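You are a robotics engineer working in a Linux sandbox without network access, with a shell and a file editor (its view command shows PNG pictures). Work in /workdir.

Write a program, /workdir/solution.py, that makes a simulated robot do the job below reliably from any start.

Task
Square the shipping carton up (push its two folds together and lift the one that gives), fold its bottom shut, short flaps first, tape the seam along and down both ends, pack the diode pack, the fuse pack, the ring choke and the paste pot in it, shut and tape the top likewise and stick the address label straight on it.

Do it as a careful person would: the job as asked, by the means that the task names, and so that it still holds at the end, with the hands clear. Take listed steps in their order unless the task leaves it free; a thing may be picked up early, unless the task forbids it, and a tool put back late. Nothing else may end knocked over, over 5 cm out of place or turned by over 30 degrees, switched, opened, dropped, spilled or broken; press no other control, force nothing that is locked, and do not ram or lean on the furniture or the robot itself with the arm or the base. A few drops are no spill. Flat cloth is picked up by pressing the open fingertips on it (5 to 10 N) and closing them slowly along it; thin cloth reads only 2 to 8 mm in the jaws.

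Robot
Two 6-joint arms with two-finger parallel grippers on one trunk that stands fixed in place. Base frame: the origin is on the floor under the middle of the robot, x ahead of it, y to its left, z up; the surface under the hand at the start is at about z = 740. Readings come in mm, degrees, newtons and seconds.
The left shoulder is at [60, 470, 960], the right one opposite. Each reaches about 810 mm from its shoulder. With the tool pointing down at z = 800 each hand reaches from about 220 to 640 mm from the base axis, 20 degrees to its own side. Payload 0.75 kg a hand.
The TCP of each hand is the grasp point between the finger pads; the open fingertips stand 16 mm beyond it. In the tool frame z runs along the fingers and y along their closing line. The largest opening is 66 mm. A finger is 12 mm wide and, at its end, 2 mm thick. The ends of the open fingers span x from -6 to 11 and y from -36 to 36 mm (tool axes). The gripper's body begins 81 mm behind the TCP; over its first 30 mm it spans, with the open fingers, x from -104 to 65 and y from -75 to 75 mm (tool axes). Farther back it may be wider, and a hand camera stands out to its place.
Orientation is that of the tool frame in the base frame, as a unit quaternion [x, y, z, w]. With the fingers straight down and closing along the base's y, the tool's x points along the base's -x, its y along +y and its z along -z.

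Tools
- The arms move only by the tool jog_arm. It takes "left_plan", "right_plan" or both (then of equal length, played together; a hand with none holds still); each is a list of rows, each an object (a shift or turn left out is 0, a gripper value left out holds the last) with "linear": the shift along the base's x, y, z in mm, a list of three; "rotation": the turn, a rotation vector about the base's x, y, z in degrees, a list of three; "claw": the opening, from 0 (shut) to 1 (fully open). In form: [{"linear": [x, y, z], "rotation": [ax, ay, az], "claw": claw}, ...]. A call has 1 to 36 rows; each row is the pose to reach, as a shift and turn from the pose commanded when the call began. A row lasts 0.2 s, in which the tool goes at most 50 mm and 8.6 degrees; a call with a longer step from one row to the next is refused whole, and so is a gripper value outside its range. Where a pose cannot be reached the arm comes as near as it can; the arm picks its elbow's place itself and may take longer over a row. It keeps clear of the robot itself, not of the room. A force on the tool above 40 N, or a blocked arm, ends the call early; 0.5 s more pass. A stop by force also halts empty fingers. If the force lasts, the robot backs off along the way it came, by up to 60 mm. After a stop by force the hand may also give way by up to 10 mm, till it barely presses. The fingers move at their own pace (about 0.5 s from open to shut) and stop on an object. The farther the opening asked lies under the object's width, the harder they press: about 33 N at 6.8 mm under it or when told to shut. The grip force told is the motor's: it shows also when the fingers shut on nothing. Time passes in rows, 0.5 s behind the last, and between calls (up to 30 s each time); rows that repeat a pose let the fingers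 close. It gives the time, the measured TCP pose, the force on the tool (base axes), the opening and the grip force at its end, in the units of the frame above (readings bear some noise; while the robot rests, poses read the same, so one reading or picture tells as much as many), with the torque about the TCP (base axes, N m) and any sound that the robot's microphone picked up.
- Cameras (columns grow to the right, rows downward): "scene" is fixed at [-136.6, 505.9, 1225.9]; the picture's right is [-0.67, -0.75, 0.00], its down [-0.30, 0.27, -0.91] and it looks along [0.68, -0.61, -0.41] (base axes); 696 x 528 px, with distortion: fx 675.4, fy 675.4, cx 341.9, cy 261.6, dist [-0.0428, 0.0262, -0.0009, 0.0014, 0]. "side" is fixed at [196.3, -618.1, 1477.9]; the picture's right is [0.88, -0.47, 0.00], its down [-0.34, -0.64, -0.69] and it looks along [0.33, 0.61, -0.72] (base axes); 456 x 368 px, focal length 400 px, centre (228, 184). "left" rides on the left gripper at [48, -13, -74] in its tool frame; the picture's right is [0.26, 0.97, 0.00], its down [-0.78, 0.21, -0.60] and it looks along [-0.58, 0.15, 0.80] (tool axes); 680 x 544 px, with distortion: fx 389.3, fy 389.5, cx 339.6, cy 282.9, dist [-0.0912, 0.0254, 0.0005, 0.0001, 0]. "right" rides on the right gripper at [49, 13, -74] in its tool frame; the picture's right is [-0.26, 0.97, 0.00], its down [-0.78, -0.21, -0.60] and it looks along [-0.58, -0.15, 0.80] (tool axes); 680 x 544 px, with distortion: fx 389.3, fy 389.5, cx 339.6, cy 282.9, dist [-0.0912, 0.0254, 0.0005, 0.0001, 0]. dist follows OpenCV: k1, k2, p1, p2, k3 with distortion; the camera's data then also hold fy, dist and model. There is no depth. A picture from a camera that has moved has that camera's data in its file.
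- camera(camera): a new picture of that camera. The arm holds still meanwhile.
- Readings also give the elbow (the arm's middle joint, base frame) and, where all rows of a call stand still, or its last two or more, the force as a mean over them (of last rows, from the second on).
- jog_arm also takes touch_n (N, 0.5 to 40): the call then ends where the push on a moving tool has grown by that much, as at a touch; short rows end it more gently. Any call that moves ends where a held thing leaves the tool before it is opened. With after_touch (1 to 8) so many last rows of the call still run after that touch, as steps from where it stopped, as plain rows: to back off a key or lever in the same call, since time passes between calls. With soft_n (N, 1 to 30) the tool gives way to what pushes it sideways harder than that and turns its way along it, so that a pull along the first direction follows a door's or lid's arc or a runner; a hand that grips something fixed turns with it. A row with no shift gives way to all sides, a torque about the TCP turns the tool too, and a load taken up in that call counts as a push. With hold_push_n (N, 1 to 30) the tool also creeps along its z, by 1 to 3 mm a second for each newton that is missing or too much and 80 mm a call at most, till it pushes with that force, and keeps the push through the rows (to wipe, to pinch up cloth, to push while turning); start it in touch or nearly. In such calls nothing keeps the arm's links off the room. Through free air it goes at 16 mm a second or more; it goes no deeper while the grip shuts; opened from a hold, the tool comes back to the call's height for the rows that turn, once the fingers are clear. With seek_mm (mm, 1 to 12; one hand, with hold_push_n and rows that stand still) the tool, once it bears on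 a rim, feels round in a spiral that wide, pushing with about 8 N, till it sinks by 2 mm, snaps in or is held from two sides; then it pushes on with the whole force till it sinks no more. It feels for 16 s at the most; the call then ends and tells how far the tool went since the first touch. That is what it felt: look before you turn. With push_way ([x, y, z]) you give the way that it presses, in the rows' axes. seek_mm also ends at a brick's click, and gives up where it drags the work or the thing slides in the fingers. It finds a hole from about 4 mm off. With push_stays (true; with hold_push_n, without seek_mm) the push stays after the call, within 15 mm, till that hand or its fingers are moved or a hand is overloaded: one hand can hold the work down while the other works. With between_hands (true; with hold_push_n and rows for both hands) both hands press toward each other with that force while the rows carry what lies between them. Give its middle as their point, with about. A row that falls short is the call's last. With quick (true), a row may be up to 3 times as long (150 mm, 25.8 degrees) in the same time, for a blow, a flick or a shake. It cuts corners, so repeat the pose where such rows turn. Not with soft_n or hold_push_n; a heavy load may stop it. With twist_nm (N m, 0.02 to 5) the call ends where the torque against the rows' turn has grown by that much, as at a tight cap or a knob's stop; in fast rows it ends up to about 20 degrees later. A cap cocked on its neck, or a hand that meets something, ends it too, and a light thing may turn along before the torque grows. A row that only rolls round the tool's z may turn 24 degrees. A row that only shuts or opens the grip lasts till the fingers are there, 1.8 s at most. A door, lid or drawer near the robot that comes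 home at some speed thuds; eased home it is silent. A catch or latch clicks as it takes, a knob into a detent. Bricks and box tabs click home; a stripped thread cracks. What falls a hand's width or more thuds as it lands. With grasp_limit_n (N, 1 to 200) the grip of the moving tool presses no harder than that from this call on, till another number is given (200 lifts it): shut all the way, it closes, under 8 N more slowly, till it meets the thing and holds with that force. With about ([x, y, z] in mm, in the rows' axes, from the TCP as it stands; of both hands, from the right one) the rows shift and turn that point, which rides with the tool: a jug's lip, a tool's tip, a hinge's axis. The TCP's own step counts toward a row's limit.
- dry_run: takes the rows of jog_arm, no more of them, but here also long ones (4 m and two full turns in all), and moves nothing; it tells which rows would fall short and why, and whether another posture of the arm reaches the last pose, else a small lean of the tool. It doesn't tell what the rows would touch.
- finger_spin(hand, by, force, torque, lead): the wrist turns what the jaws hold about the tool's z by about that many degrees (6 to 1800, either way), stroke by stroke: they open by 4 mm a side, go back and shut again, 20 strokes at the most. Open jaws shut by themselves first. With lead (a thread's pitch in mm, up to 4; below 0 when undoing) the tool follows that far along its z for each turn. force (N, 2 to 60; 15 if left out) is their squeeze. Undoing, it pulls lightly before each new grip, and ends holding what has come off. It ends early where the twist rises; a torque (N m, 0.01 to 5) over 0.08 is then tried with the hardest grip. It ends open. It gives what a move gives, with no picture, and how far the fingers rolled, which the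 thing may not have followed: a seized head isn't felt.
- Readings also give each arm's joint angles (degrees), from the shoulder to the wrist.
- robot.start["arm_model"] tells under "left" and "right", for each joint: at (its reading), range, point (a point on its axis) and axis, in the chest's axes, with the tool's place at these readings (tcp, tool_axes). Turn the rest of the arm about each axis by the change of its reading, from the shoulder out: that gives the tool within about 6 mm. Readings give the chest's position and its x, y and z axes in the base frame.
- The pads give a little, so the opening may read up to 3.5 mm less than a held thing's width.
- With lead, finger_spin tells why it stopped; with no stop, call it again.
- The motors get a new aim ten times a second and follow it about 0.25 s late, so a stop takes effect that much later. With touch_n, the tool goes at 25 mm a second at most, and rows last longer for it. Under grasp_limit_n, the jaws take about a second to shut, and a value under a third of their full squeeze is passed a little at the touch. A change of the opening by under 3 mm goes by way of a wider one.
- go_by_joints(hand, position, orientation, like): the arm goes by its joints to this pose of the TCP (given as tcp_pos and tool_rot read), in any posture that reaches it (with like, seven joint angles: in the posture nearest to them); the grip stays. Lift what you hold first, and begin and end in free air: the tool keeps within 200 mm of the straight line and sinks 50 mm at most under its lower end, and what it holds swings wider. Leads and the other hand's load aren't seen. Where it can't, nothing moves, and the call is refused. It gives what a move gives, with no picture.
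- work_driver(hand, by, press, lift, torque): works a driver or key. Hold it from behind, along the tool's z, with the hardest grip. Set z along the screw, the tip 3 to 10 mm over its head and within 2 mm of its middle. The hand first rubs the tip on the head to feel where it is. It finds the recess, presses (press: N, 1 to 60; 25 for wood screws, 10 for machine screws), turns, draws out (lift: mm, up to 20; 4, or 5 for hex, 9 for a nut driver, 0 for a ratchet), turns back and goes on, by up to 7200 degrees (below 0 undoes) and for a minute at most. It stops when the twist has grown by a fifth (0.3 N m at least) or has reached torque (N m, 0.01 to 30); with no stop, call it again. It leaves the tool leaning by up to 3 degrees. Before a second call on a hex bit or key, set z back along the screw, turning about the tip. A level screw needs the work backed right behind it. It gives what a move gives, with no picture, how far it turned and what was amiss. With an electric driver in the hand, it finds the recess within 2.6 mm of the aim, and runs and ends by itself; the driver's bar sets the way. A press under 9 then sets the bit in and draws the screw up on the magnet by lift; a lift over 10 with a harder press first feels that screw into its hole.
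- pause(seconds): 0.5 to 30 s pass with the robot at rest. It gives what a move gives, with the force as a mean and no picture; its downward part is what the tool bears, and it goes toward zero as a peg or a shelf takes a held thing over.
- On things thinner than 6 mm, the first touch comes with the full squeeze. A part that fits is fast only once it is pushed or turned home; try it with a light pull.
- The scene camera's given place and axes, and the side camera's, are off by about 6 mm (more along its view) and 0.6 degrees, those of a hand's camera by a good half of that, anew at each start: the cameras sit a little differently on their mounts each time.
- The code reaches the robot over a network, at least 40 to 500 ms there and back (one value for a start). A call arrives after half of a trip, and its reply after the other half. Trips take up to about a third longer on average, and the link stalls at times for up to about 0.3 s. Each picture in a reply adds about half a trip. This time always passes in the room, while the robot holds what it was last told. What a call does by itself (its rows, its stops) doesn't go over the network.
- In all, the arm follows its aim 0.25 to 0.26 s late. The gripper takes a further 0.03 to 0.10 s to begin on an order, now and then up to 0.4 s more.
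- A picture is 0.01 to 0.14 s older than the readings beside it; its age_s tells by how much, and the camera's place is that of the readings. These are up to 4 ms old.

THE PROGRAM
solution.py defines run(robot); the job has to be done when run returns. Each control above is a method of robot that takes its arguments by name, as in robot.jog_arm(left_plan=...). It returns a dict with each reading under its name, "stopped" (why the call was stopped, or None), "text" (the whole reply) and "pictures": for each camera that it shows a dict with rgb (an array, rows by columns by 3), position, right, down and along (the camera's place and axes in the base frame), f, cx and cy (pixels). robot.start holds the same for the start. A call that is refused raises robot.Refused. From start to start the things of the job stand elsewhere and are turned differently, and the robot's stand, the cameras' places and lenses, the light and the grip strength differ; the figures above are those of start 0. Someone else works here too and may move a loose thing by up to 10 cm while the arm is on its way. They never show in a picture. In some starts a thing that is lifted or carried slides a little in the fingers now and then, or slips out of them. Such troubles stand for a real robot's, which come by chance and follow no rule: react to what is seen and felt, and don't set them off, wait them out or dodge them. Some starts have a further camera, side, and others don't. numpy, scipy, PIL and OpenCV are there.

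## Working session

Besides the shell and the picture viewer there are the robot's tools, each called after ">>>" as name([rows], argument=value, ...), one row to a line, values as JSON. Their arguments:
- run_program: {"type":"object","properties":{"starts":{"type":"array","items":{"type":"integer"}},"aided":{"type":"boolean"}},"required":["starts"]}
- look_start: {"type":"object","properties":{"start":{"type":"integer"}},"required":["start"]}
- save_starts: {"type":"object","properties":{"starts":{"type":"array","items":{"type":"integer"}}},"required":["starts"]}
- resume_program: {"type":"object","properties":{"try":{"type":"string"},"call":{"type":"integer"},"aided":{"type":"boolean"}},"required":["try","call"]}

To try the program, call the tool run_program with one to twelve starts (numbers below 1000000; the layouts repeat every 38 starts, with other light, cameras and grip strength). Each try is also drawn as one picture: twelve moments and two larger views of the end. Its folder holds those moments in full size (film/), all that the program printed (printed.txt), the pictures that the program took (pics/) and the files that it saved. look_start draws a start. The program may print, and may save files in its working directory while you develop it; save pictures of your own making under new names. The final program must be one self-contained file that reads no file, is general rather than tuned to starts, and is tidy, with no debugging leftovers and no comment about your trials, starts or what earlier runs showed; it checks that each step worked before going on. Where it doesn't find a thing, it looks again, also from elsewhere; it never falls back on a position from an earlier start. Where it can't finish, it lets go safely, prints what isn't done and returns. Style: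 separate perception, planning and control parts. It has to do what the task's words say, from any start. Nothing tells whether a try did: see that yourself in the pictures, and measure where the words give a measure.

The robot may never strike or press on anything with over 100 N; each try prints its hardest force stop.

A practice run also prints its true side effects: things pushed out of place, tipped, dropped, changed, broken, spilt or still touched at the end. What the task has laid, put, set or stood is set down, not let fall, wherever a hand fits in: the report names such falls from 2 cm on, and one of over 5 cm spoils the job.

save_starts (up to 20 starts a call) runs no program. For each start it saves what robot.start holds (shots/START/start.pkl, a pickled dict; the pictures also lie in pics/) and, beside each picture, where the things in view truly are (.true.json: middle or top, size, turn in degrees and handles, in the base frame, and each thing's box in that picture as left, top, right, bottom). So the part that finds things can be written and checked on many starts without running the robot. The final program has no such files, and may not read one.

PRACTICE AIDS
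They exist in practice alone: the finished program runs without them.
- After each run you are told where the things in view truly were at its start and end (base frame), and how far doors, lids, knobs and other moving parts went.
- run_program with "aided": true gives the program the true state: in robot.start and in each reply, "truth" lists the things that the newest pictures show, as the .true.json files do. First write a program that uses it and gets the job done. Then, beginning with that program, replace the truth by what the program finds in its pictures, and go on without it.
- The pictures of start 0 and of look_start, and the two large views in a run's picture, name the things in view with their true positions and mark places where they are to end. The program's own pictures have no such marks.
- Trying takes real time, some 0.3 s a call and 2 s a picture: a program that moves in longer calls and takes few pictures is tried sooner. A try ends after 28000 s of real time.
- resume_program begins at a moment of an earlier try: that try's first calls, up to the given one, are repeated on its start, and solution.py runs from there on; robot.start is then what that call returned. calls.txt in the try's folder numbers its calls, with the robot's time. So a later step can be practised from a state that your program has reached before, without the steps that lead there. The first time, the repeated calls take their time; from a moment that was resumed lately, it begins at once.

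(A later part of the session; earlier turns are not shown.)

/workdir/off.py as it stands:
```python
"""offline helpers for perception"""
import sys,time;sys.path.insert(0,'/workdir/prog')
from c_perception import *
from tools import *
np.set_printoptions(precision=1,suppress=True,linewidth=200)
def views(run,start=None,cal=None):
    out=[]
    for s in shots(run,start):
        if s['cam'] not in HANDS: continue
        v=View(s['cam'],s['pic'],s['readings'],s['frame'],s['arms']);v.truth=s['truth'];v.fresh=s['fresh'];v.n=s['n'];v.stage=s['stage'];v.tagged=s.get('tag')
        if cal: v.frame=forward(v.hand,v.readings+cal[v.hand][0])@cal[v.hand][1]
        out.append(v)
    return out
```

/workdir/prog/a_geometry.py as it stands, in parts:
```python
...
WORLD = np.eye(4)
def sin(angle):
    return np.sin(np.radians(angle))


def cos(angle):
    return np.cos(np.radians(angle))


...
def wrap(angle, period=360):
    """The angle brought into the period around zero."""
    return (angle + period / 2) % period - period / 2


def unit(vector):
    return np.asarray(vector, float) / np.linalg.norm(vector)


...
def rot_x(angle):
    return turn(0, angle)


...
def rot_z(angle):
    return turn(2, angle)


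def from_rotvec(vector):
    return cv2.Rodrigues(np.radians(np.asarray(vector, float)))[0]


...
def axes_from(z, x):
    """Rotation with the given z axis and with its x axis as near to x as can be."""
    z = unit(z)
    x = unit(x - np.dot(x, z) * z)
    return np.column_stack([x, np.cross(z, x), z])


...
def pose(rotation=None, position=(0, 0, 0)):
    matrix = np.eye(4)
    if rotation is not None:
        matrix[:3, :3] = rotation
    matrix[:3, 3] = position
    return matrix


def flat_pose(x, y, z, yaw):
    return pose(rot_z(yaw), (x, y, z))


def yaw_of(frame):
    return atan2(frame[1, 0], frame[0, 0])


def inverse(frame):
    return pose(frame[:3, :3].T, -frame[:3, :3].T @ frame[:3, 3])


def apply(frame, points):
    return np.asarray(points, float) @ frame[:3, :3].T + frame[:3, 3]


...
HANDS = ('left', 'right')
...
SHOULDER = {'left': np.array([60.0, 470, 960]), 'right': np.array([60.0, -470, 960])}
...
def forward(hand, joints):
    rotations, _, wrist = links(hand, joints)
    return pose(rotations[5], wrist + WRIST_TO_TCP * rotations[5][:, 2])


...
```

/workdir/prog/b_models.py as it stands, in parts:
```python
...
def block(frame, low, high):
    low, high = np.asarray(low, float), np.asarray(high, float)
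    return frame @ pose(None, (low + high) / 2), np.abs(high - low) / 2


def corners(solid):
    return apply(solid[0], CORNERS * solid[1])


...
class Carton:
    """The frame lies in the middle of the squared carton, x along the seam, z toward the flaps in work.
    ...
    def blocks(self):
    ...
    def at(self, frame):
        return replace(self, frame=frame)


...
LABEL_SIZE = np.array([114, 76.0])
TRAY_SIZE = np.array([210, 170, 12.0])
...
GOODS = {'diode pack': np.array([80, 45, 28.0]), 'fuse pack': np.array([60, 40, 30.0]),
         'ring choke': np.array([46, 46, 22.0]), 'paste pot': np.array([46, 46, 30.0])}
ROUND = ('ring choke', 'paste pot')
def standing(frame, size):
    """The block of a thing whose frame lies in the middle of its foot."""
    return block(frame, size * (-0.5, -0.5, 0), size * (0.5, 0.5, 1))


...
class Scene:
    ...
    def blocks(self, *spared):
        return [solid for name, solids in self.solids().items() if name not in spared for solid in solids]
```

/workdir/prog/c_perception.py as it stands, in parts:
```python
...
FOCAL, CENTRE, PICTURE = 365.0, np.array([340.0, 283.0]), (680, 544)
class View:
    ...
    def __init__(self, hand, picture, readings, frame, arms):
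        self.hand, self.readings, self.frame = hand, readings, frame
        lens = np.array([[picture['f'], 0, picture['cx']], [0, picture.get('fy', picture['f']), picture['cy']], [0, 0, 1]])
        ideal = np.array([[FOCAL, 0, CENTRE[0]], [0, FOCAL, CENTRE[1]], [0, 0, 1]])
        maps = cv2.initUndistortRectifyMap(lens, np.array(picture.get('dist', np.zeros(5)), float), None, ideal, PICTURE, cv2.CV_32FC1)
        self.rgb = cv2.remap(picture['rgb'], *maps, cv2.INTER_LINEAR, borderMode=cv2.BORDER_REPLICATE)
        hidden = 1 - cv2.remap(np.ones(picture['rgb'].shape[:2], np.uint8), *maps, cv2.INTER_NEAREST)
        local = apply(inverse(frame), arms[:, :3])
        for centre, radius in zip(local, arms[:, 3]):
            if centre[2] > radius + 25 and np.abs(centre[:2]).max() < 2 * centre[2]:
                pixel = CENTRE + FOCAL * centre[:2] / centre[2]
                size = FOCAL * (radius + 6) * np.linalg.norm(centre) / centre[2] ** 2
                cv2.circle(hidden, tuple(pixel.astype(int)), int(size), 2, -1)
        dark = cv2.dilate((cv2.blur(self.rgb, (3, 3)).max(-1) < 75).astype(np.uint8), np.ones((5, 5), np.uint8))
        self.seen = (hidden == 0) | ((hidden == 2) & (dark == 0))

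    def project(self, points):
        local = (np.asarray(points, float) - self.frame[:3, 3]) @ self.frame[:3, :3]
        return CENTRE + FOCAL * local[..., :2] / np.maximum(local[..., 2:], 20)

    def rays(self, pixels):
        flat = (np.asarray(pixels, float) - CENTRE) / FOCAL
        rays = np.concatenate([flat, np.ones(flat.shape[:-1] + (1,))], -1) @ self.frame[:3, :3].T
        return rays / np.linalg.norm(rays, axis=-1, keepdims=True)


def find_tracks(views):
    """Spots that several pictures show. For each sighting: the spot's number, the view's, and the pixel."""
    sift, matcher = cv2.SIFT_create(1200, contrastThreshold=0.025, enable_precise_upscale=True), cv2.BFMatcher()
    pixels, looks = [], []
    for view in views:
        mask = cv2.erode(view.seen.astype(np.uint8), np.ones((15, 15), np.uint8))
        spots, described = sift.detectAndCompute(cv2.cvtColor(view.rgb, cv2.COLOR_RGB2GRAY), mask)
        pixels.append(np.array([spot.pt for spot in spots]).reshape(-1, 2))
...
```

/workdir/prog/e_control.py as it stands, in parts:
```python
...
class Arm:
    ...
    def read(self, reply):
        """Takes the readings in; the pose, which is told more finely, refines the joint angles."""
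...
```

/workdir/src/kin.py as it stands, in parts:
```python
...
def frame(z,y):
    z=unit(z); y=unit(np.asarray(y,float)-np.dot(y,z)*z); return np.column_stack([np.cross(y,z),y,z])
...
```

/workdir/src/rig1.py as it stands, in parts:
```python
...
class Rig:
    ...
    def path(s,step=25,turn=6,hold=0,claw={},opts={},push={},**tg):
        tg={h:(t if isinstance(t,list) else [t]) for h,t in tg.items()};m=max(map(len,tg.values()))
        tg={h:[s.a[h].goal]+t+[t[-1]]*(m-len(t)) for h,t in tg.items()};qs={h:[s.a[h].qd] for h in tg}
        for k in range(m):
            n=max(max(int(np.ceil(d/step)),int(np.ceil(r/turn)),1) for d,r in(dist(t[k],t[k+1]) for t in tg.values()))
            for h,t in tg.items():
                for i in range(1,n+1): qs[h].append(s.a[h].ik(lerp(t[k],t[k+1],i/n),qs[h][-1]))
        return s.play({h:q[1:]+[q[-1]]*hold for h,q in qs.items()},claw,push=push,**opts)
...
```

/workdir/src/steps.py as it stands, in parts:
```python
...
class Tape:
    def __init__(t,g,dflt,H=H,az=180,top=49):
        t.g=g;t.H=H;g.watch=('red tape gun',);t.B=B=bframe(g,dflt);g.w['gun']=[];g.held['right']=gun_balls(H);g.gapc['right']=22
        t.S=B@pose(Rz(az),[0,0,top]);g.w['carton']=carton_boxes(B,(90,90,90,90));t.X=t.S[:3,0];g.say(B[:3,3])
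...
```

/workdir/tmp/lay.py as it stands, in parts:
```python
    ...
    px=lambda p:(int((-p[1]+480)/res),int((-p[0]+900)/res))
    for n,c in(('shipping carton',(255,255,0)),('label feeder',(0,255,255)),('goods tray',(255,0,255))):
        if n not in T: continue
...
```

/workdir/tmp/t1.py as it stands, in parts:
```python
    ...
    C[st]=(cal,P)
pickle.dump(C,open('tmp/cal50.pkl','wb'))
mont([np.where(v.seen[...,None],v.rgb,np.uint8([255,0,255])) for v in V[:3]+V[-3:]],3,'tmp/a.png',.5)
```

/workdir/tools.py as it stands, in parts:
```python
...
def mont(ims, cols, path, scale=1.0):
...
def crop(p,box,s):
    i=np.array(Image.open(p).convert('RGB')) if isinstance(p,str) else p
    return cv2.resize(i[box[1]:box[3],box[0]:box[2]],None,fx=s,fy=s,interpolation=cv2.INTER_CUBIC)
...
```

View /workdir/tmp/a.png

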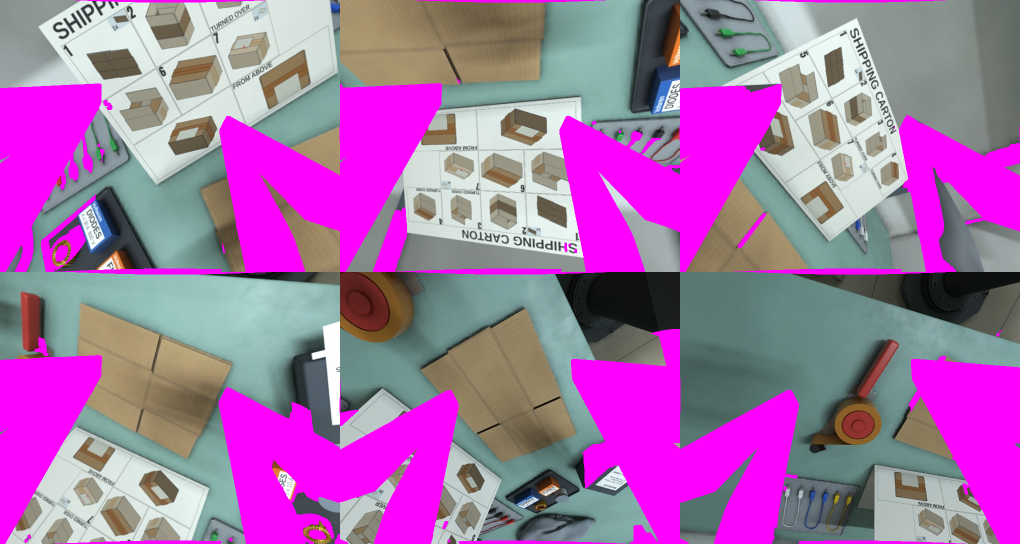

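```bash
cd /workdir; cat > tmp/t2.py <<'EOF'
import sys;sys.path.insert(0,'/workdir')
from off import *
np.set_printoptions(precision=2)
C=pickle.load(open('tmp/cal50.pkl','rb'))
def chroma(rgb):
    l=np.log(rgb.astype(np.float32)+4);return np.stack([l[...,0]-l[...,1],l[...,2]-l[...,1],l[...,1]],-1)
for st in (3,9,15,16,27,34):
    V=views(50,st,C[st][0]);T=V[-1].truth
    F=lambda k:flat_pose(*T[k]['centre'],T[k]['yaw'])
    g=lambda a,b,z:np.array([(x,y,z) for x in np.linspace(*a,6) for y in np.linspace(*b,6)])
    G=F('red tape gun')@pose(None,(142.6,-47.5,0))
    pts=dict(carton=apply(F('c'),g((-80,200),(-90,90),8)),red=apply(G,g((-280,-180),(28,36),18)),roll=apply(G,[(-107+46*cos(a),59+46*sin(a),25) for a in range(0,360,20)]),pot=apply(F('paste pot'),g((-10,10),(-10,10),15)),tray=apply(F('goods tray'),g((-70,70),(-4,4),0)),label=apply(F('address label'),g((-30,30),(-50,50),0)),feeder=apply(F('label feeder'),g((45,55),(-40,40),37)))
    for h in HANDS:
        c=np.vstack([chroma(cv2.blur(v.rgb,(3,3)))[v.seen][::7] for v in V if v.hand==h])
        gr=c[(c[:,0]+c[:,1]*.3<-.12)&(c[:,2]>4)];tab=np.median(gr,0)
        o=f'{st} {h[0]} table{tab} sd{(np.percentile(gr,84,0)-np.percentile(gr,16,0))/2}'
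        for k,p in pts.items():
            s=[]
            for v in V:
                if v.hand!=h or abs(v.frame[2,2])<.6: continue
                u=v.project(p).round().astype(int);u=u[((u>=0)&(u<PICTURE)).all(1)];u=u[v.seen[u[:,1],u[:,0]]];s+=list(chroma(v.rgb[u[:,1],u[:,0]]))
            if len(s)>10: o+=f' {k}{np.median(s,0)-tab}'
        print(o.replace('0.','.').replace('  ',' '))
V=views(50,34,C[34][0]);W=views(50,3,C[3][0])
mont([V[17].rgb,V[20].rgb,V[16].rgb,W[17].rgb,W[20].rgb,W[18].rgb],3,'tmp/a.png',.9)
EOF
python tmp/t2.py
```

```text
3 l table[-.16 -.08 5.31] sd[.01 .01 .14] carton[ .37 -.24 -.14] pot[ .13 .11 -.2 ] tray[ .15 .12 -.92] label[.16 .08 .24] feeder[ .12 .13 -.53]
3 r table[-.22 -.06 5.06] sd[.01 .01 .16] carton[ .37 -.24 -.07] red[ 1.15 -.02 -.88] roll[ .59 -.76 -.36] pot[ .14 .11 -.03] tray[.2 .06 .23] label[.21 .06 .46] feeder[ .11 .13 -.47]
9 l table[-.24 -.05 4.94] sd[.02 .01 .16] carton[ .4 -.26 -.19] red[ 1.12 -.03 -1. ] pot[ .14 .12 -.21] tray[ .17 .11 -1.01] label[.21 .05 .36] feeder[ .12 .14 -.57]
9 r table[-.22 -.07 4.88] sd[.02 .02 .17] carton[ .4 -.25 -.06] red[ 1.21 -.04 -.85] roll[ .62 -.68 -.34] pot[ .14 .13 -.08] tray[ .17 .12 -.63] label[.21 .05 .53]
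15 l table[-.21 -.02 5.04] sd[.01 .01 .12] carton[ .37 -.25 -.15] pot[ .13 .11 -.26] tray[ .16 .11 -.97] label[.19 .04 .39] feeder[ .11 .14 -.57]
15 r table[-.21 -.01 5.05] sd[.02 .01 .19] carton[ .37 -.24 -.04] red[ 1.17 -.02 -.89] roll[ .6 -.76 -.31] pot[ .14 .12 -.08] tray[.19 .05 .13] label[.2 .04 .42] feeder[ .12 .15 -.49]
16 l table[-.16 -.07 4.92] sd[.01 .01 .11] carton[ .39 -.25 -.12] pot[ .14 .12 -.18] tray[ .17 .11 -.89] label[.19 .06 .53] feeder[ .13 .14 -.6 ]
16 r table[-.17 -.08 4.94] sd[.01 .01 .16] carton[ .39 -.25 -.13] red[ 1.22 -.04 -1.06] roll[ .62 -.78 -.58] pot[ .14 .12 -.1 ] tray[ .17 .11 -.83] label[.19 .06 .53] feeder[ .13 .14 -.56]
27 l table[-.18 -.08 5.11] sd[.02 .01 .15] carton[ .38 -.26 -.19] roll[ .59 -.61 -.45] pot[ .14 .11 -.28] tray[ .16 .11 -.91] label[.18 .08 .44] feeder[ .12 .13 -.54]
27 r table[-.19 -.07 4.96] sd[.02 .02 .16] carton[ .37 -.25 -.04] red[ 1.19 -.03 -.96] roll[ .61 -.78 -.29] pot[ .14 .12 -.1 ] tray[ .16 .12 -.82]
34 l table[-.26 -.04 5.12] sd[.02 .01 .14] carton[ .39 -.25 -.18] red[ 1.21 -.04 -.9 ] pot[ .14 .12 -.21] tray[ .16 .12 -.91] label[.24 .04 .43] feeder[ .12 .13 -.64]
34 r table[-.28 -.03 4.91] sd[.02 .02 .17] carton[ .4 -.25 -.06] red[ 1.2 -.03 -.89] roll[ .62 -.69 -.32] pot[ .14 .12 -. ] tray[.21 .05 .04] label[.21 .05 .58] feeder[ .12 .15 -.54]
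```

View /workdir/tmp/a.png

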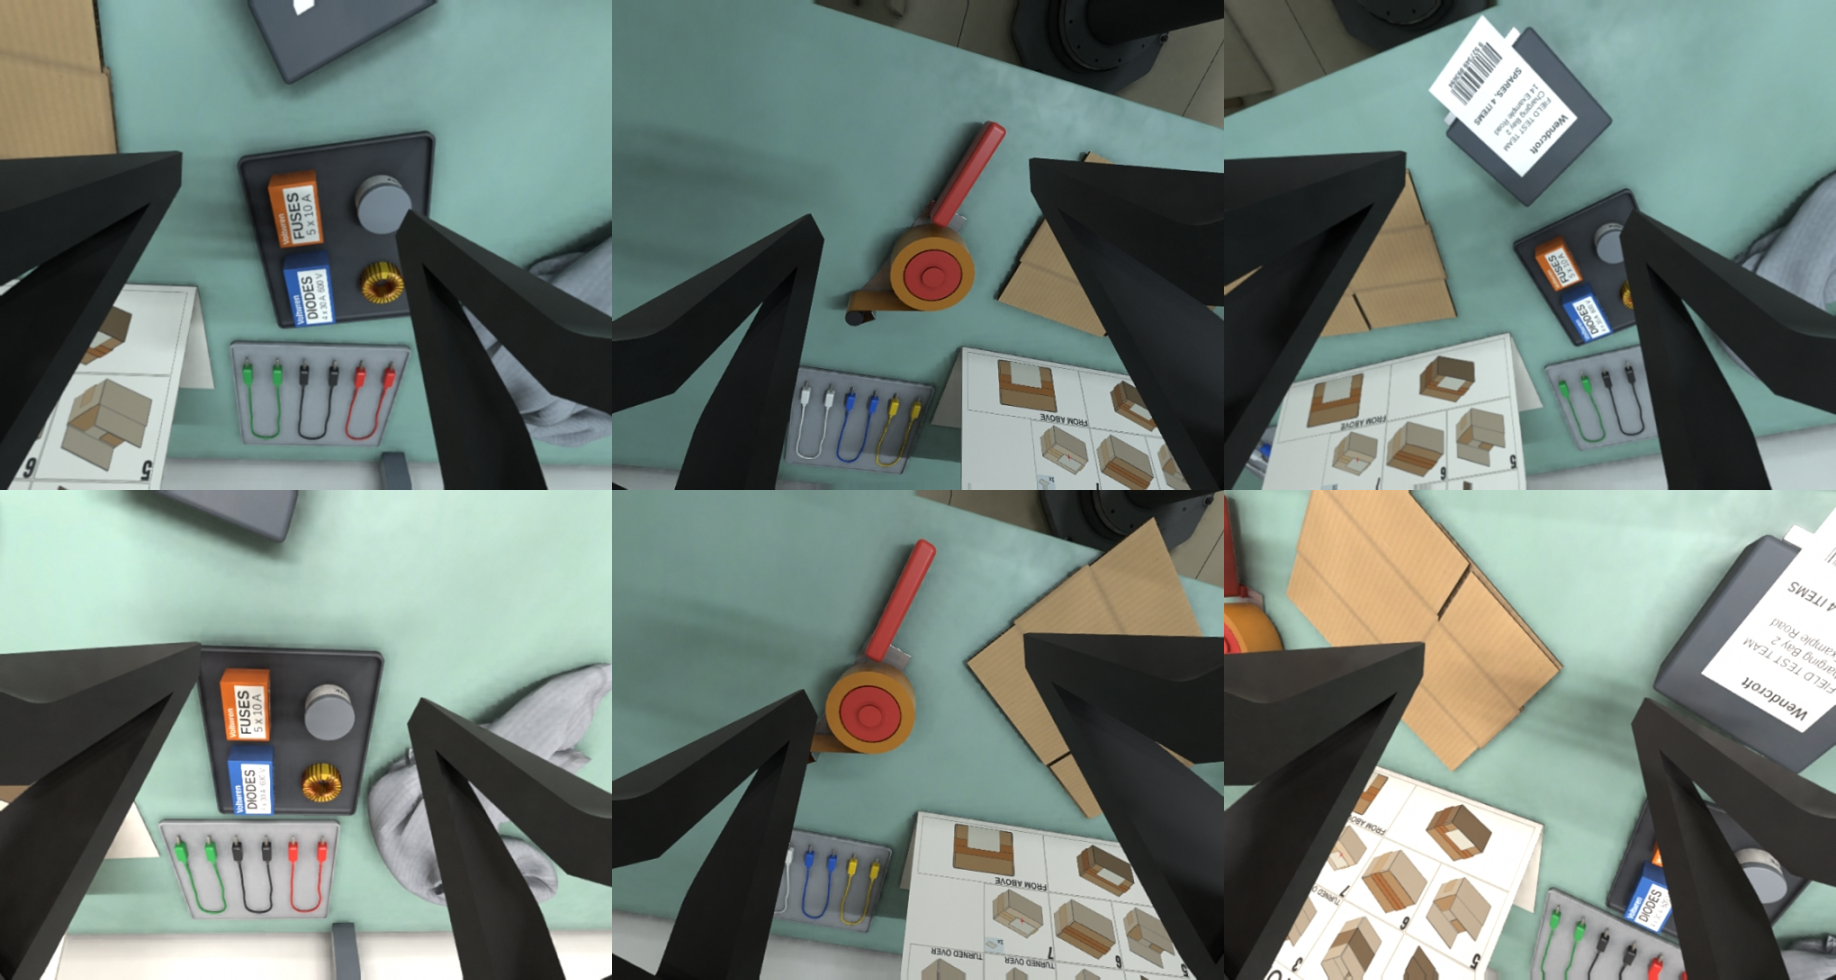

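```bash
cd /workdir; python - <<'EOF'
import re
p='prog/c_perception.py';s=open(p).read()
s=s.replace('''        self.seen = (hidden == 0) | ((hidden == 2) & (dark == 0))
''','''        self.seen = (hidden == 0) | ((hidden == 2) & (dark == 0))
        red, green, blue = cv2.split(np.log(cv2.GaussianBlur(self.rgb, (0, 0), 0.7).astype(np.float32) + 4))
        self.tints, self.light = np.dstack([red - green, blue - green]), green

    def balance(self, table_tint):
        """From here on colours and brightness are told against the bench mat's."""
        self.tints -= table_tint
        mat = self.seen & (self.like((0, 0), 0.08) > 0.5)
        self.light -= np.percentile(self.light[mat], 60) if mat.sum() > 2000 else 5.0
        return self

    def like(self, tint, radius):
        """For each pixel, from 0 to 1, whether it has that tint."""
        distance = np.hypot(self.tints[..., 0] - tint[0], self.tints[..., 1] - tint[1])
        return np.clip(0.5 + 2 * (1 - distance / radius), 0, 1)

    def above(self, light):
        return np.clip(0.5 + (self.light - light) / 0.2, 0, 1)
''')
s+='''

def table_tint(views):
    tints = np.vstack([view.tints[view.seen & (view.light > 4)][::11] for view in views])
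    greenness = -tints[:, 0] - 0.3 * tints[:, 1]
    return np.median(tints[(greenness > np.percentile(greenness, 92) - 0.08)], axis=0)


def find_card(spots, table):
    """A block for the leaning instruction card, from the spots that lie in its plane."""
    spots = spots[(spots[:, 2] > table + 25) & (np.abs(spots[:, 0] - 760) < 200)]
    rng = np.random.default_rng(0)
    trials = [(a, unit(np.cross(b - a, c - a) + 1e-9)) for a, b, c in rng.choice(spots, (300, 3))]
    members = [np.abs((spots - point) @ normal) < 3 for point, normal in trials if 0.3 < abs(normal[2]) < 0.7]
    printed = spots[max(members, key=np.sum)]
    normal = np.linalg.svd(printed - printed.mean(0), full_matrices=False)[2][2]
    frame = pose(axes_from(normal * np.sign(normal[2]), Z), printed.mean(0))
    across = np.percentile(apply(inverse(frame), printed)[:, 1], (0.5, 99.5))
    foot = (table - frame[2, 3]) / frame[2, 0]
    spare = max((420 - np.ptp(across)) / 2, 0) + 15
    return [block(frame, (foot - 20, across[0] - spare, -40), (foot + 305, across[1] + spare, 0))]


# Each colour function tells for each pixel whether it speaks for the thing (1) or against it (-1).
BOARD_TINT, TAPE_TINT, RED_TINT, GREY_TINT = (0.39, -0.27), (0.62, -0.74), (1.2, -0.03), (0.16, 0.1)


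def board_colour(view):
    unsure = np.maximum(view.like(TAPE_TINT, 0.35), view.like(RED_TINT, 0.5))
    return np.minimum(2 * view.like(BOARD_TINT, 0.23) - 1 + unsure, 1) * view.above(-1.6)


def gun_colour(view):
    return 2 * np.maximum(view.like(TAPE_TINT, 0.3), view.like(RED_TINT, 0.6)) * view.above(-2.2) - 1


def red_colour(view):
    return 2 * view.like(RED_TINT, 0.6) * view.above(-2.2) - 1


def paper(view):
    return view.like((0.2, 0.05), 0.13) * view.above(0.12)


def label_colour(view):
    return 2 * cv2.morphologyEx(paper(view), cv2.MORPH_CLOSE, np.ones((7, 7), np.uint8)) - 1


def dark_colour(view):
    return view.like(GREY_TINT, 0.11) * (1 - view.above(-0.3)) - view.like((0, 0), 0.09)


def bench_colour(view):
    return 2 * view.like((0, 0), 0.1) * view.above(-1) - 1


def pack_colour(tint):
    def colour(view):
        own = view.like(tint, 0.62) * view.above(-2.2)
        close = cv2.dilate(cv2.erode(own, np.ones((3, 3), np.uint8)), np.ones((45, 45), np.uint8))
        printed = np.maximum(own, paper(view) * close)
        return 2 * cv2.morphologyEx(printed, cv2.MORPH_CLOSE, np.ones((7, 7), np.uint8)) - 1
    return colour


def choke_colour(view):
    wire = view.like((0.62, -1.15), 0.55) * view.above(-2)
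    return 2 * cv2.morphologyEx(wire, cv2.MORPH_CLOSE, np.ones((7, 7), np.uint8)) - 1


def pot_colour(view):
    return 2 * view.like(GREY_TINT, 0.1) * view.above(-0.55) - 1


def disc(centre, radius, heights):
    return np.array([(centre[0] + radius * cos(a), centre[1] + radius * sin(a), z) for a in range(0, 360, 20) for z in heights])


def brick(low, high):
    return corners(block(WORLD, low, high))


@dataclass
class Looks:
    """How a rigid thing shows: its colour, convex parts in its frame, and the height of its outline."""
    colour: object
    parts: list
    height: float
    period: int = 360


def pack_looks(name, tint):
    return Looks(pack_colour(tint), [corners(standing(WORLD, GOODS[name]))], GOODS[name][2] * 0.7, 180)


LOOKS = {'diode pack': pack_looks('diode pack', (-0.6, 0.75)), 'fuse pack': pack_looks('fuse pack', (1.15, -0.85)),
         'ring choke': Looks(choke_colour, [np.vstack([disc((0, 0), 23, (6, 16)), disc((0, 0), 18, (0, 22))])], 14, 10),
         'paste pot': Looks(pot_colour, [disc((0, 0), 23, (8, 30))], 25, 10),
         'label': Looks(label_colour, [corners(standing(WORLD, np.append(LABEL_SIZE, 0.3)))], 0, 180),
         'tray': Looks(dark_colour, [corners(standing(WORLD, TRAY_SIZE))], 8, 180),
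         'gun': Looks(gun_colour, [disc((-107, 59), 54.5, (-24, 24)), brick((-296, 21, -17), (-166, 43, 17))], 10),
         'bench': Looks(bench_colour, [brick((0, -200, 0), (40, 200, 0))], 0),
         'flat carton': Looks(board_colour, [corners(solid) for solid in Carton(pose(rot_x(90), (-70, 0, 73.5)), 2).blocks()], 6, 180)}


def cover(view, parts):
    """A window of the picture and the mask, in it, of the convex parts."""
    outlines = [view.project(part) for part in parts]
    spread = np.vstack(outlines)
    low = np.clip(spread.min(0) - 12, 0, np.subtract(PICTURE, 1)).astype(int)
    high = np.clip(spread.max(0) + 12, low + 1, PICTURE).astype(int)
    mask = np.zeros((high - low)[::-1], np.uint8)
    for outline in outlines:
        cv2.fillConvexPoly(mask, cv2.convexHull(((outline - low) * 8).astype(np.int32)), 1, cv2.LINE_8, 3)
    return np.s_[low[1]:high[1], low[0]:high[0]], mask


def fit(views, colour, shape, steps, rounds=6):
    """The values, sought from zero on, at which the parts shape(values) cover the colour best.

    Also returns how well they do: the agreement just inside and outside the outline, from -1 to 1.
    """
    maps = [(colour(view) * view.seen).astype(np.float32) for view in views]

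    def score(values):
        parts = shape(values)
        covers = [cover(view, parts) for view in views]
        return sum(cv2.mean(votes[window], mask)[0] * cv2.countNonZero(mask) for votes, (window, mask) in zip(maps, covers))

    values, steps = np.zeros(len(steps)), np.array(steps, float)
    best = score(values)
    for _ in range(rounds):
        for _ in range(8):
            start = values
            for step in np.diag(steps)[steps > 0]:
                for trial in (values + step, values - step):
                    if (found := score(trial)) > best:
                        values, best = trial, found
                        break
            if values is start:
                break
            if (found := score(2 * values - start)) > best:
                values, best = 2 * values - start, found
        steps /= 2
    inside, outside = [], []
    for view, votes in zip(views, maps):
        window, mask = cover(view, shape(values))
        rim, seen = np.ones((11, 11), np.uint8), view.seen[window]
        inside.append(votes[window][seen & (mask > cv2.erode(mask, rim))])
        outside.append(votes[window][seen & (mask < cv2.dilate(mask, rim))])
    inside, outside = np.concatenate(inside), np.concatenate(outside)
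    return values, (inside.mean() - outside.mean()) / 2 if min(len(inside), len(outside)) > 250 else -1.0


def nudged(frame, values):
    """The frame shifted along x and y, turned about the vertical, and raised."""
    return pose(rot_z(values[2]) @ frame[:3, :3], frame[:3, 3] + (values[0], values[1], values[3] if len(values) > 3 else 0))


def search(views, looks, near, reach, swing):
    """The likeliest place within reach and swing of the frame near, from a map as seen from above."""
    cell, size = 4.0, max(np.abs(np.vstack(looks.parts)[:, :2]).max() * 1.42, 30) + 16
    half, border = int(size / cell), int((reach + size) / cell) + 1
    grid = np.arange(-border, border + 1) * cell
    plane = near[:3, 3] + np.dstack([*np.meshgrid(grid, grid), np.full((len(grid),) * 2, looks.height)])
    votes = counts = 0
    for view in views:
        pixels = view.project(plane).astype(np.float32)
        votes = votes + cv2.remap((looks.colour(view) * view.seen).astype(np.float32), pixels, None, cv2.INTER_LINEAR)
        counts = counts + cv2.remap(view.seen.astype(np.float32), pixels, None, cv2.INTER_LINEAR)
    above = (votes / (counts + 0.3)).astype(np.float32)
    found = []
    for turned in np.arange(-min(swing, looks.period / 2), min(swing, looks.period / 2 - 1) + 1, 10):
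        mask = np.zeros((2 * half + 1,) * 2, np.uint8)
        for part in looks.parts:
            outline = (part @ (rot_z(turned) @ near[:3, :3]).T)[:, :2] / cell + half
            cv2.fillConvexPoly(mask, cv2.convexHull(outline.round().astype(np.int32)), 1)
        rim = cv2.dilate(mask, np.ones((7, 7), np.uint8)) - mask
        match = cv2.matchTemplate(above, (mask / mask.sum() - 0.7 * rim / rim.sum()).astype(np.float32), cv2.TM_CCORR)
        _, best, _, corner = cv2.minMaxLoc(match)
        found.append((best, *(np.array(corner) + half - border) * cell, turned))
    return nudged(near, max(found)[1:])


def locate(views, name, near, reach=130, swing=180, rise=0):
    """The frame of a rigid thing and how well it fits; with rise its height is measured too."""
    looks = LOOKS[name]
    start = search(views, looks, near, reach, swing) if reach else near
    values, quality = fit(views, looks.colour, lambda v: [apply(nudged(start, v), part) for part in looks.parts],
                          (6, 6, 4 * (looks.period > 10), rise), 5)
    return nudged(start, values), quality
'''
open(p,'w').write(s)
EOF
cat >> off.py <<'EOF'
def balanced(V):
    T={h:table_tint([v for v in V if v.hand==h]) for h in HANDS if any(v.hand==h for v in V)}
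    for v in V: v.balance(T[v.hand])
    return V
def overlay(v,parts,im=None,col=(255,0,255)):
    im=v.rgb.copy() if im is None else im;w,m=cover(v,parts);e=m>cv2.erode(m,np.ones((3,3),np.uint8));im[w][e]=col;return im
def votes(v,colour): return np.dstack([((colour(v)*v.seen+1)*127).astype(np.uint8)]*3)
EOF
cat > tmp/t3.py <<'EOF'
import sys;sys.path.insert(0,'/workdir')
from off import *
C=pickle.load(open('tmp/cal50.pkl','rb'));ims=[]
for st in (3,9,15,16,27,34):
    V=balanced(views(50,st,C[st][0]));T=V[-1].truth;t0=time.time();o=f'{st}';drawn=[]
    F=lambda k:flat_pose(*T[k]['centre'],T[k]['yaw'])
    tz=741;L=V[16:19];R=V[19:21]
    jobs=[('flat carton',V[18:21],flat_pose(460,-170,tz,-90),200,3,F('c')@pose(None,(70,0,-2))),('gun',R,flat_pose(620,-520,tz+29,0),220,3,F('red tape gun')@pose(None,(142.6,-47.5,0))),
      ('label',L+V[4:7],flat_pose(350,130,tz+75,0),200,3,F('address label')@pose(rot_z(90))),('tray',L,flat_pose(590,200,tz,0),160,0,F('goods tray')@pose(None,(0,0,-6)))]
    jobs+=[(k,L,flat_pose(*T['goods tray']['centre'][:2],tz+5,0),90,0,F(k)@pose(None,(0,0,-GOODS[k][2]/2))) for k in GOODS]
    for name,vs,near,reach,rise,true in jobs:
        f,q=locate(vs,name,near,reach,180,rise);o+=f' | {name[:5]} {(f-true)[:3,3]} {wrap(yaw_of(f)-yaw_of(true),LOOKS[name].period):.1f} q{q:.2f}';drawn.append([apply(f,p) for p in LOOKS[name].parts])
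    c=find_card(C[st][1],tz);drawn.append([corners(c[0])])
    f,q=locate(V[19:21],'bench',flat_pose(280,-450,tz,0),0);o+=f' | edge {f[:2,3]} {yaw_of(f):.1f} q{q:.2f} card {corners(c[0])[[1,3]].ravel().round()}'
    print(o,round(time.time()-t0,1))
    if st in(3,16):
        for k in(17,18,20):
            im=None
            for p in drawn: im=overlay(V[k],p,im)
            ims.append(im)
mont(ims,3,'tmp/a.png',.95)
EOF
python tmp/t3.py
```

```text
3 | flat  [-2.7  2.5 -2.6] 0.0 q0.83 | gun [ -3.6 -13.7   4. ] -3.5 q0.50 | label [-4.   1.5 -3.1] 0.0 q0.66 | tray [-3.6  1.9  1. ] 1.0 q0.38 | diode [-11.    4.5   1. ] -1.8 q0.49 | fuse  [-6.   2.5  1. ] -3.0 q0.46 | ring  [-9.6  3.   1. ] -4.0 q0.71 | paste [-9.2  1.8  1. ] -4.0 q0.68 | edge [ 304.4 -565.5] 8.0 q0.05 card [ 668. -405.  724.  640.   45.  724.] 3.8
9 | flat  [-7.6 -4.1  4. ] -0.2 q0.88 | gun [-8.4 -7.2  3.6] 0.0 q0.64 | label [-3.5 -1.2  1.4] -0.2 q0.87 | tray [-2.8 -2.   1. ] -0.5 q0.73 | diode [-2.9 -1.8  1. ] -0.5 q0.75 | fuse  [-4.  -2.5  1. ] 0.0 q0.68 | ring  [-2.4 -2.9  1. ] -3.0 q0.71 | paste [-98.   73.5   1. ] -3.0 q0.20 | edge [ 259.8 -348. ] -6.0 q0.00 card [ 599. -322.  724.  618.  128.  724.] 3.4
15 | flat  [-0.7  1.9  0.6] 0.8 q0.81 | gun [ 6.7  3.6 -5. ] 1.0 q0.61 | label [-2.1  3.4  0.1] -0.2 q0.87 | tray [-1.5  3.5  1. ] 0.2 q0.61 | diode [-3.   4.9  1. ] -1.0 q0.66 | fuse  [-2.   3.8  1. ] -1.8 q0.61 | ring  [-4.5  5.4  1. ] -5.0 q0.75 | paste [-3.6  5.4  1. ] -5.0 q0.73 | edge [ 262.8 -455.2] 10.0 q0.10 card [ 623. -445.  724.  618.  104.  724.] 3.6
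16 | flat  [4.7 3.4 1.2] 0.5 q0.87 | gun [14.6 -1.8 -5.9] -0.5 q0.54 | label [2.  2.5 1.6] 0.2 q0.88 | tray [3.6 3.8 1. ] 1.0 q0.74 | diode [2.4 3.  1. ] 0.8 q0.80 | fuse  [4.  4.6 1. ] -1.2 q0.58 | ring  [3.5 5.8 1. ] 0.0 q0.84 | paste [1.1 5.5 1. ] 0.0 q0.76 | edge [ 287.5 -351.8] 0.2 q0.28 card [ 676. -450.  724.  672.   -0.  724.] 3.8
27 | flat  [-1.6 -2.5 -0.5] -0.5 q0.86 | gun [-2.8 -0.1  3.1] 1.0 q0.54 | label [-3.1 -2.5  0.4] 0.5 q0.89 | tray [-0.8 -1.2  1. ] 0.0 q0.62 | diode [-2.  -2.5  1. ] 0.2 q0.77 | fuse  [-3. -3.  1.] 0.0 q0.65 | ring  [-1.1 -1.9  1. ] 1.0 q0.64 | paste [-4.9 -3.   1. ] 1.0 q0.62 | edge [ 256.  -379.5] 0.0 q0.03 card [ 597. -318.  724.  593.  168.  724.] 3.4
34 | flat  [-7.4 -0.9 -1.2] -0.2 q0.86 | gun [-1.2 -2.5  3.6] 1.5 q0.34 | label [-8.1 -2.2  1.4] -0.2 q0.85 | tray [-5.2  0.9  1. ] 0.8 q0.72 | diode [-6.2 -1.2  1. ] 0.5 q0.65 | fuse  [-6.2 -1.6  1. ] -0.5 q0.64 | ring  [-8.9  0.1  1. ] -5.0 q0.86 | paste [-8.  -0.2  1. ] -5.0 q0.70 | edge [ 286.8 -357. ] -2.0 q0.00 card [ 657. -309.  724.  663.  143.  724.] 3.9
```

View /workdir/tmp/a.png

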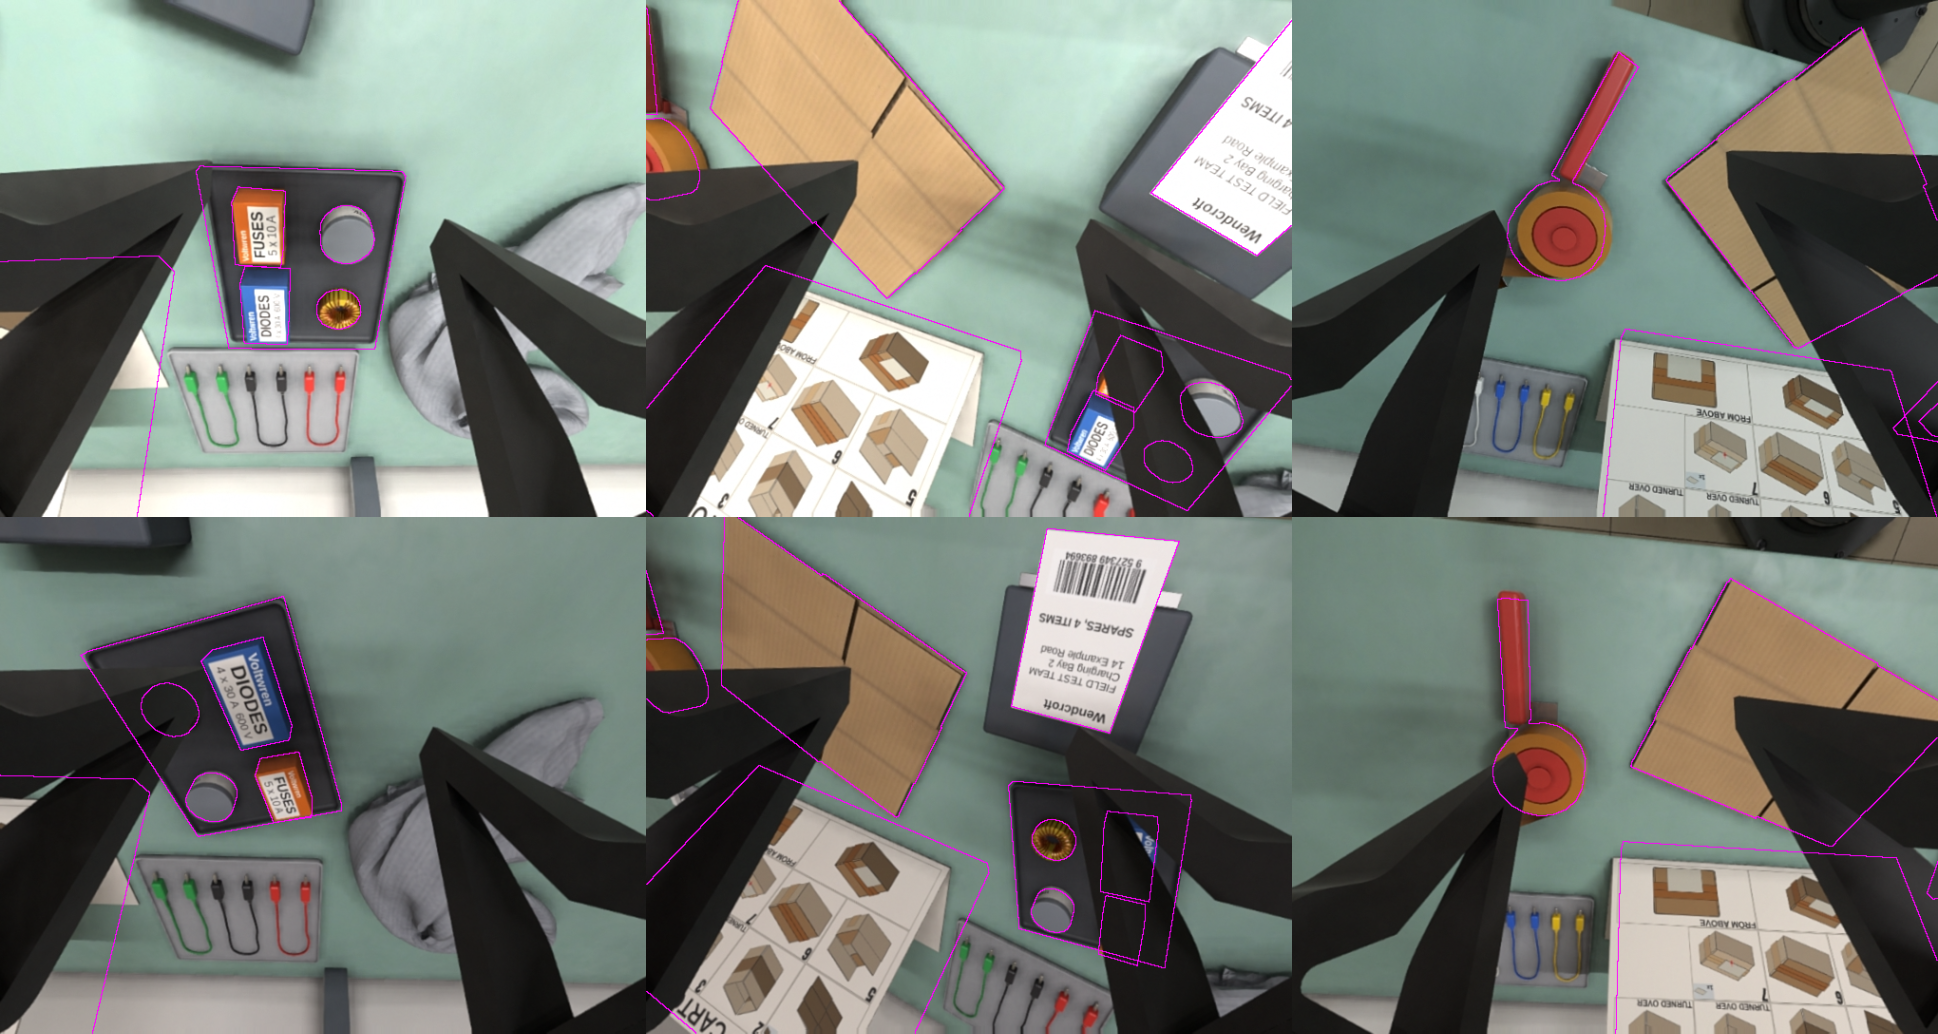

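```bash
cd /workdir; cat > tmp/t4.py <<'EOF'
import sys;sys.path.insert(0,'/workdir')
from off import *
from scipy.optimize import least_squares
C=pickle.load(open('tmp/cal50.pkl','rb'))
for st in (9,34,16,3):
    V=views(50,st,C[st][0]);spot,owner,px=find_tracks(V);n=spot.max()+1
    def solve(frames,keep):
        R=np.array([f[:3,:3] for f in frames])[owner];O=np.array([f[:3,3] for f in frames])[owner]
        r=np.einsum('nij,nj->ni',R,np.c_[(px-CENTRE)/FOCAL,np.ones(len(px))]);r/=np.linalg.norm(r,axis=1)[:,None]
        w=keep+1e-6
        for it in range(2):
            A=(np.eye(3)-r[:,:,None]*r[:,None])*w[:,None,None];S=np.zeros((n,3,3));b=np.zeros((n,3));np.add.at(S,spot,A);np.add.at(b,spot,np.einsum('nij,nj->ni',A,O))
            P=np.linalg.solve(S+1e-12*np.eye(3),b[...,None])[...,0];c=np.einsum('nji,nj->ni',R,P[spot]-O);w=(keep+1e-6)*(400/np.maximum(c[:,2],100))**2
        return px-CENTRE-FOCAL*c[:,:2]/c[:,2:]
    keep=np.ones(len(px))
    for th in(20,6,2,1.2):
        e=np.linalg.norm(solve([v.frame for v in V],keep),axis=1);keep=1.*(e<th)
    keep*=np.bincount(spot,keep)[spot]>=3
    def frames(x):
        out=[]
        for v in V:
            y=x[18*(v.hand=='right'):][:18];T=forward(v.hand,v.readings+C[st][0][v.hand][0]+y[:6])@C[st][0][v.hand][1]@pose(from_rotvec(y[6:9]),y[9:12])
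            out.append(pose(None,SHOULDER[v.hand]+y[12:15])@pose(from_rotvec([y[15],y[16],0]))@pose(None,-SHOULDER[v.hand])@T)
        return out
    for name,extra in(('plain',[1e-3]*6),('base xyz',[4,4,4,1e-3,1e-3,1e-3]),('base xyz+tilt',[4,4,4,.5,.5,1e-3])):
        sd=np.tile([1,1,1,3,3,3,.35,.35,.35,3,3,3]+extra,2)
        r=least_squares(lambda x:np.r_[(solve(frames(x*sd),keep)*keep[:,None]).ravel()/.3,x],np.zeros(36),max_nfev=4,diff_step=None,method='lm')
        x=r.x*sd;print(st,name,int(keep.sum()),round(2*r.cost),'rms',round(np.sqrt(2*r.cost/keep.sum())*.3,3),np.array2string(x[[0,1,2,12,13,14,15,16,18,19,20,30,31,32,33,34]],precision=2))
EOF
timeout 500 python tmp/t4.py
```

```text
9 plain 3663 9663 rms 0.487 [ 0.   -0.    0.01  0.   -0.   -0.    0.   -0.   -0.   -0.    0.01 -0.    0.    0.   -0.    0.  ]
9 base xyz 3663 9621 rms 0.486 [-0.04  0.    0.01 -0.01 -0.6  -0.08  0.   -0.   -0.06  0.02  0.01  0.02  0.6   0.08 -0.    0.  ]
9 base xyz+tilt 3663 9431 rms 0.481 [-0.07 -0.06  0.   -0.03 -1.07 -0.04  0.13 -0.04 -0.1  -0.11  0.02  0.04  1.06  0.04 -0.12  0.04]
34 plain 3075 9776 rms 0.535 [ 0.01 -0.   -0.01 -0.    0.   -0.    0.    0.   -0.   -0.01  0.    0.   -0.    0.    0.   -0.  ]
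34 base xyz 3075 9218 rms 0.519 [ 0.15 -0.15 -0.04  0.02  2.22 -1.52 -0.    0.    0.17  0.04 -0.01 -0.02 -2.22  1.53  0.   -0.  ]
34 base xyz+tilt 3075 9021 rms 0.514 [ 0.15 -0.18 -0.06  0.05  2.41 -0.01 -0.01  0.2   0.19  0.13 -0.01 -0.05 -2.41  0.    0.02 -0.2 ]
16 plain 3344 9278 rms 0.5 [ 0.   -0.    0.   -0.    0.    0.   -0.   -0.   -0.01 -0.01  0.01 -0.   -0.   -0.    0.    0.  ]
16 base xyz 3344 9262 rms 0.499 [ 0.02 -0.01 -0.    0.    0.3   0.02 -0.   -0.    0.02 -0.02  0.01  0.01 -0.29 -0.02  0.    0.  ]
16 base xyz+tilt 3344 8890 rms 0.489 [ 0.05  0.19  0.01 -0.01  0.69 -0.27 -0.08 -0.15  0.04 -0.02  0.01  0.01 -0.69  0.27  0.15  0.15]
3 plain 2797 7173 rms 0.48 [-0.    0.01 -0.   -0.   -0.   -0.    0.    0.   -0.    0.01 -0.    0.    0.    0.    0.   -0.  ]
3 base xyz 2797 7093 rms 0.478 [-0.03 -0.04 -0.01 -0.02 -0.51 -0.82  0.    0.   -0.05  0.08 -0.01  0.02  0.51  0.82 -0.   -0.  ]
3 base xyz+tilt 2797 7086 rms 0.477 [-0.04 -0.06 -0.01 -0.01 -0.57 -0.35  0.06  0.02 -0.05  0.07 -0.01  0.02  0.56  0.35  0.02 -0.02]
```

```bash
cd /workdir; cat > tmp/t5.py <<'EOF'
import sys;sys.path.insert(0,'/workdir')
from off import *
for st in (0,3,9,15,16,27,34,22):
    r=pickle.load(open(f'shots/{st}/start.pkl','rb'))
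    print(st,r['chest position'],*[forward(h,np.delete(r[h+'_joint angles'],2))[:3,3]-r[h+'_tcp_pos'] for h in HANDS],str(r['arm_model']['left'])[:100])
C=pickle.load(open('tmp/cal50.pkl','rb'));ims=[]
for st in (3,16,34):
    V=balanced(views(50,st,C[st][0]))
    for k in (15,20):
        T=V[-1].truth['red tape gun'];c=V[k].project(T['centre']).astype(int);im=V[k].rgb;vo=votes(V[k],gun_colour)
        ims+=[crop(i,(max(c[0]-130,0),max(c[1]-150,0),c[0]+130,c[1]+150),1.5) for i in((im,vo) if k==20 else (im,))]
mont(ims,5,'tmp/a.png')
EOF
python tmp/t5.py
```

```text
0 [-0.1, 0.2, 960.2] [ 0.   0.6 -0. ] [ 0.2  0.  -0.1] {'at': [50.04, 5.32, 0.0, 83.49, 0.02, 92.06, 49.8], 'range': [[-175.0, 175.0], [-104.0, 70.0], [0.0
3 [-0.1, 0.0, 959.9] [-0.5  0.3 -0.3] [-0.1  0.1  0.5] {'at': [50.56, 9.16, 0.0, 75.57, 0.13, 96.26, 50.31], 'range': [[-175.0, 175.0], [-104.0, 70.0], [0.
9 [-0.0, 0.2, 960.2] [ 0.  -0.1  0. ] [ 0.  -0.1 -0.6] {'at': [22.09, 11.37, 0.0, 87.34, -0.05, 82.16, 21.91], 'range': [[-175.0, 175.0], [-104.0, 70.0], [
15 [0.1, -0.2, 960.0] [-0.1  0.4 -0.2] [ 0.3 -0.1  0.1] {'at': [-35.27, 3.58, 0.0, 102.21, -0.03, 75.74, -35.21], 'range': [[-175.0, 175.0], [-104.0, 70.0],
16 [0.1, 0.1, 960.2] [-0.2  0.2  0.3] [ 0.2 -0.2  0.2] {'at': [-38.39, 3.12, 0.0, 100.71, -0.03, 77.8, -38.27], 'range': [[-175.0, 175.0], [-104.0, 70.0], 
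27 [0.1, -0.1, 960.0] [-0.   0.3  0.2] [-0.1  0.5 -0.1] {'at': [50.42, 8.33, 0.0, 76.86, 0.14, 95.75, 50.24], 'range': [[-175.0, 175.0], [-104.0, 70.0], [0.
34 [-0.1, -0.0, 960.1] [-0.3  0.1  0.3] [ 0.2 -0.2 -0.5] {'at': [40.45, 6.64, 0.0, 82.8, -0.1, 91.49, 40.29], 'range': [[-175.0, 175.0], [-104.0, 70.0], [0.0
22 [0.1, -0.1, 960.0] [-0.   0.1  0.6] [-0.2  0.2 -0.3] {'at': [52.71, 20.41, 0.01, 64.14, 0.08, 96.31, 52.47], 'range': [[-175.0, 175.0], [-104.0, 70.0], [
```

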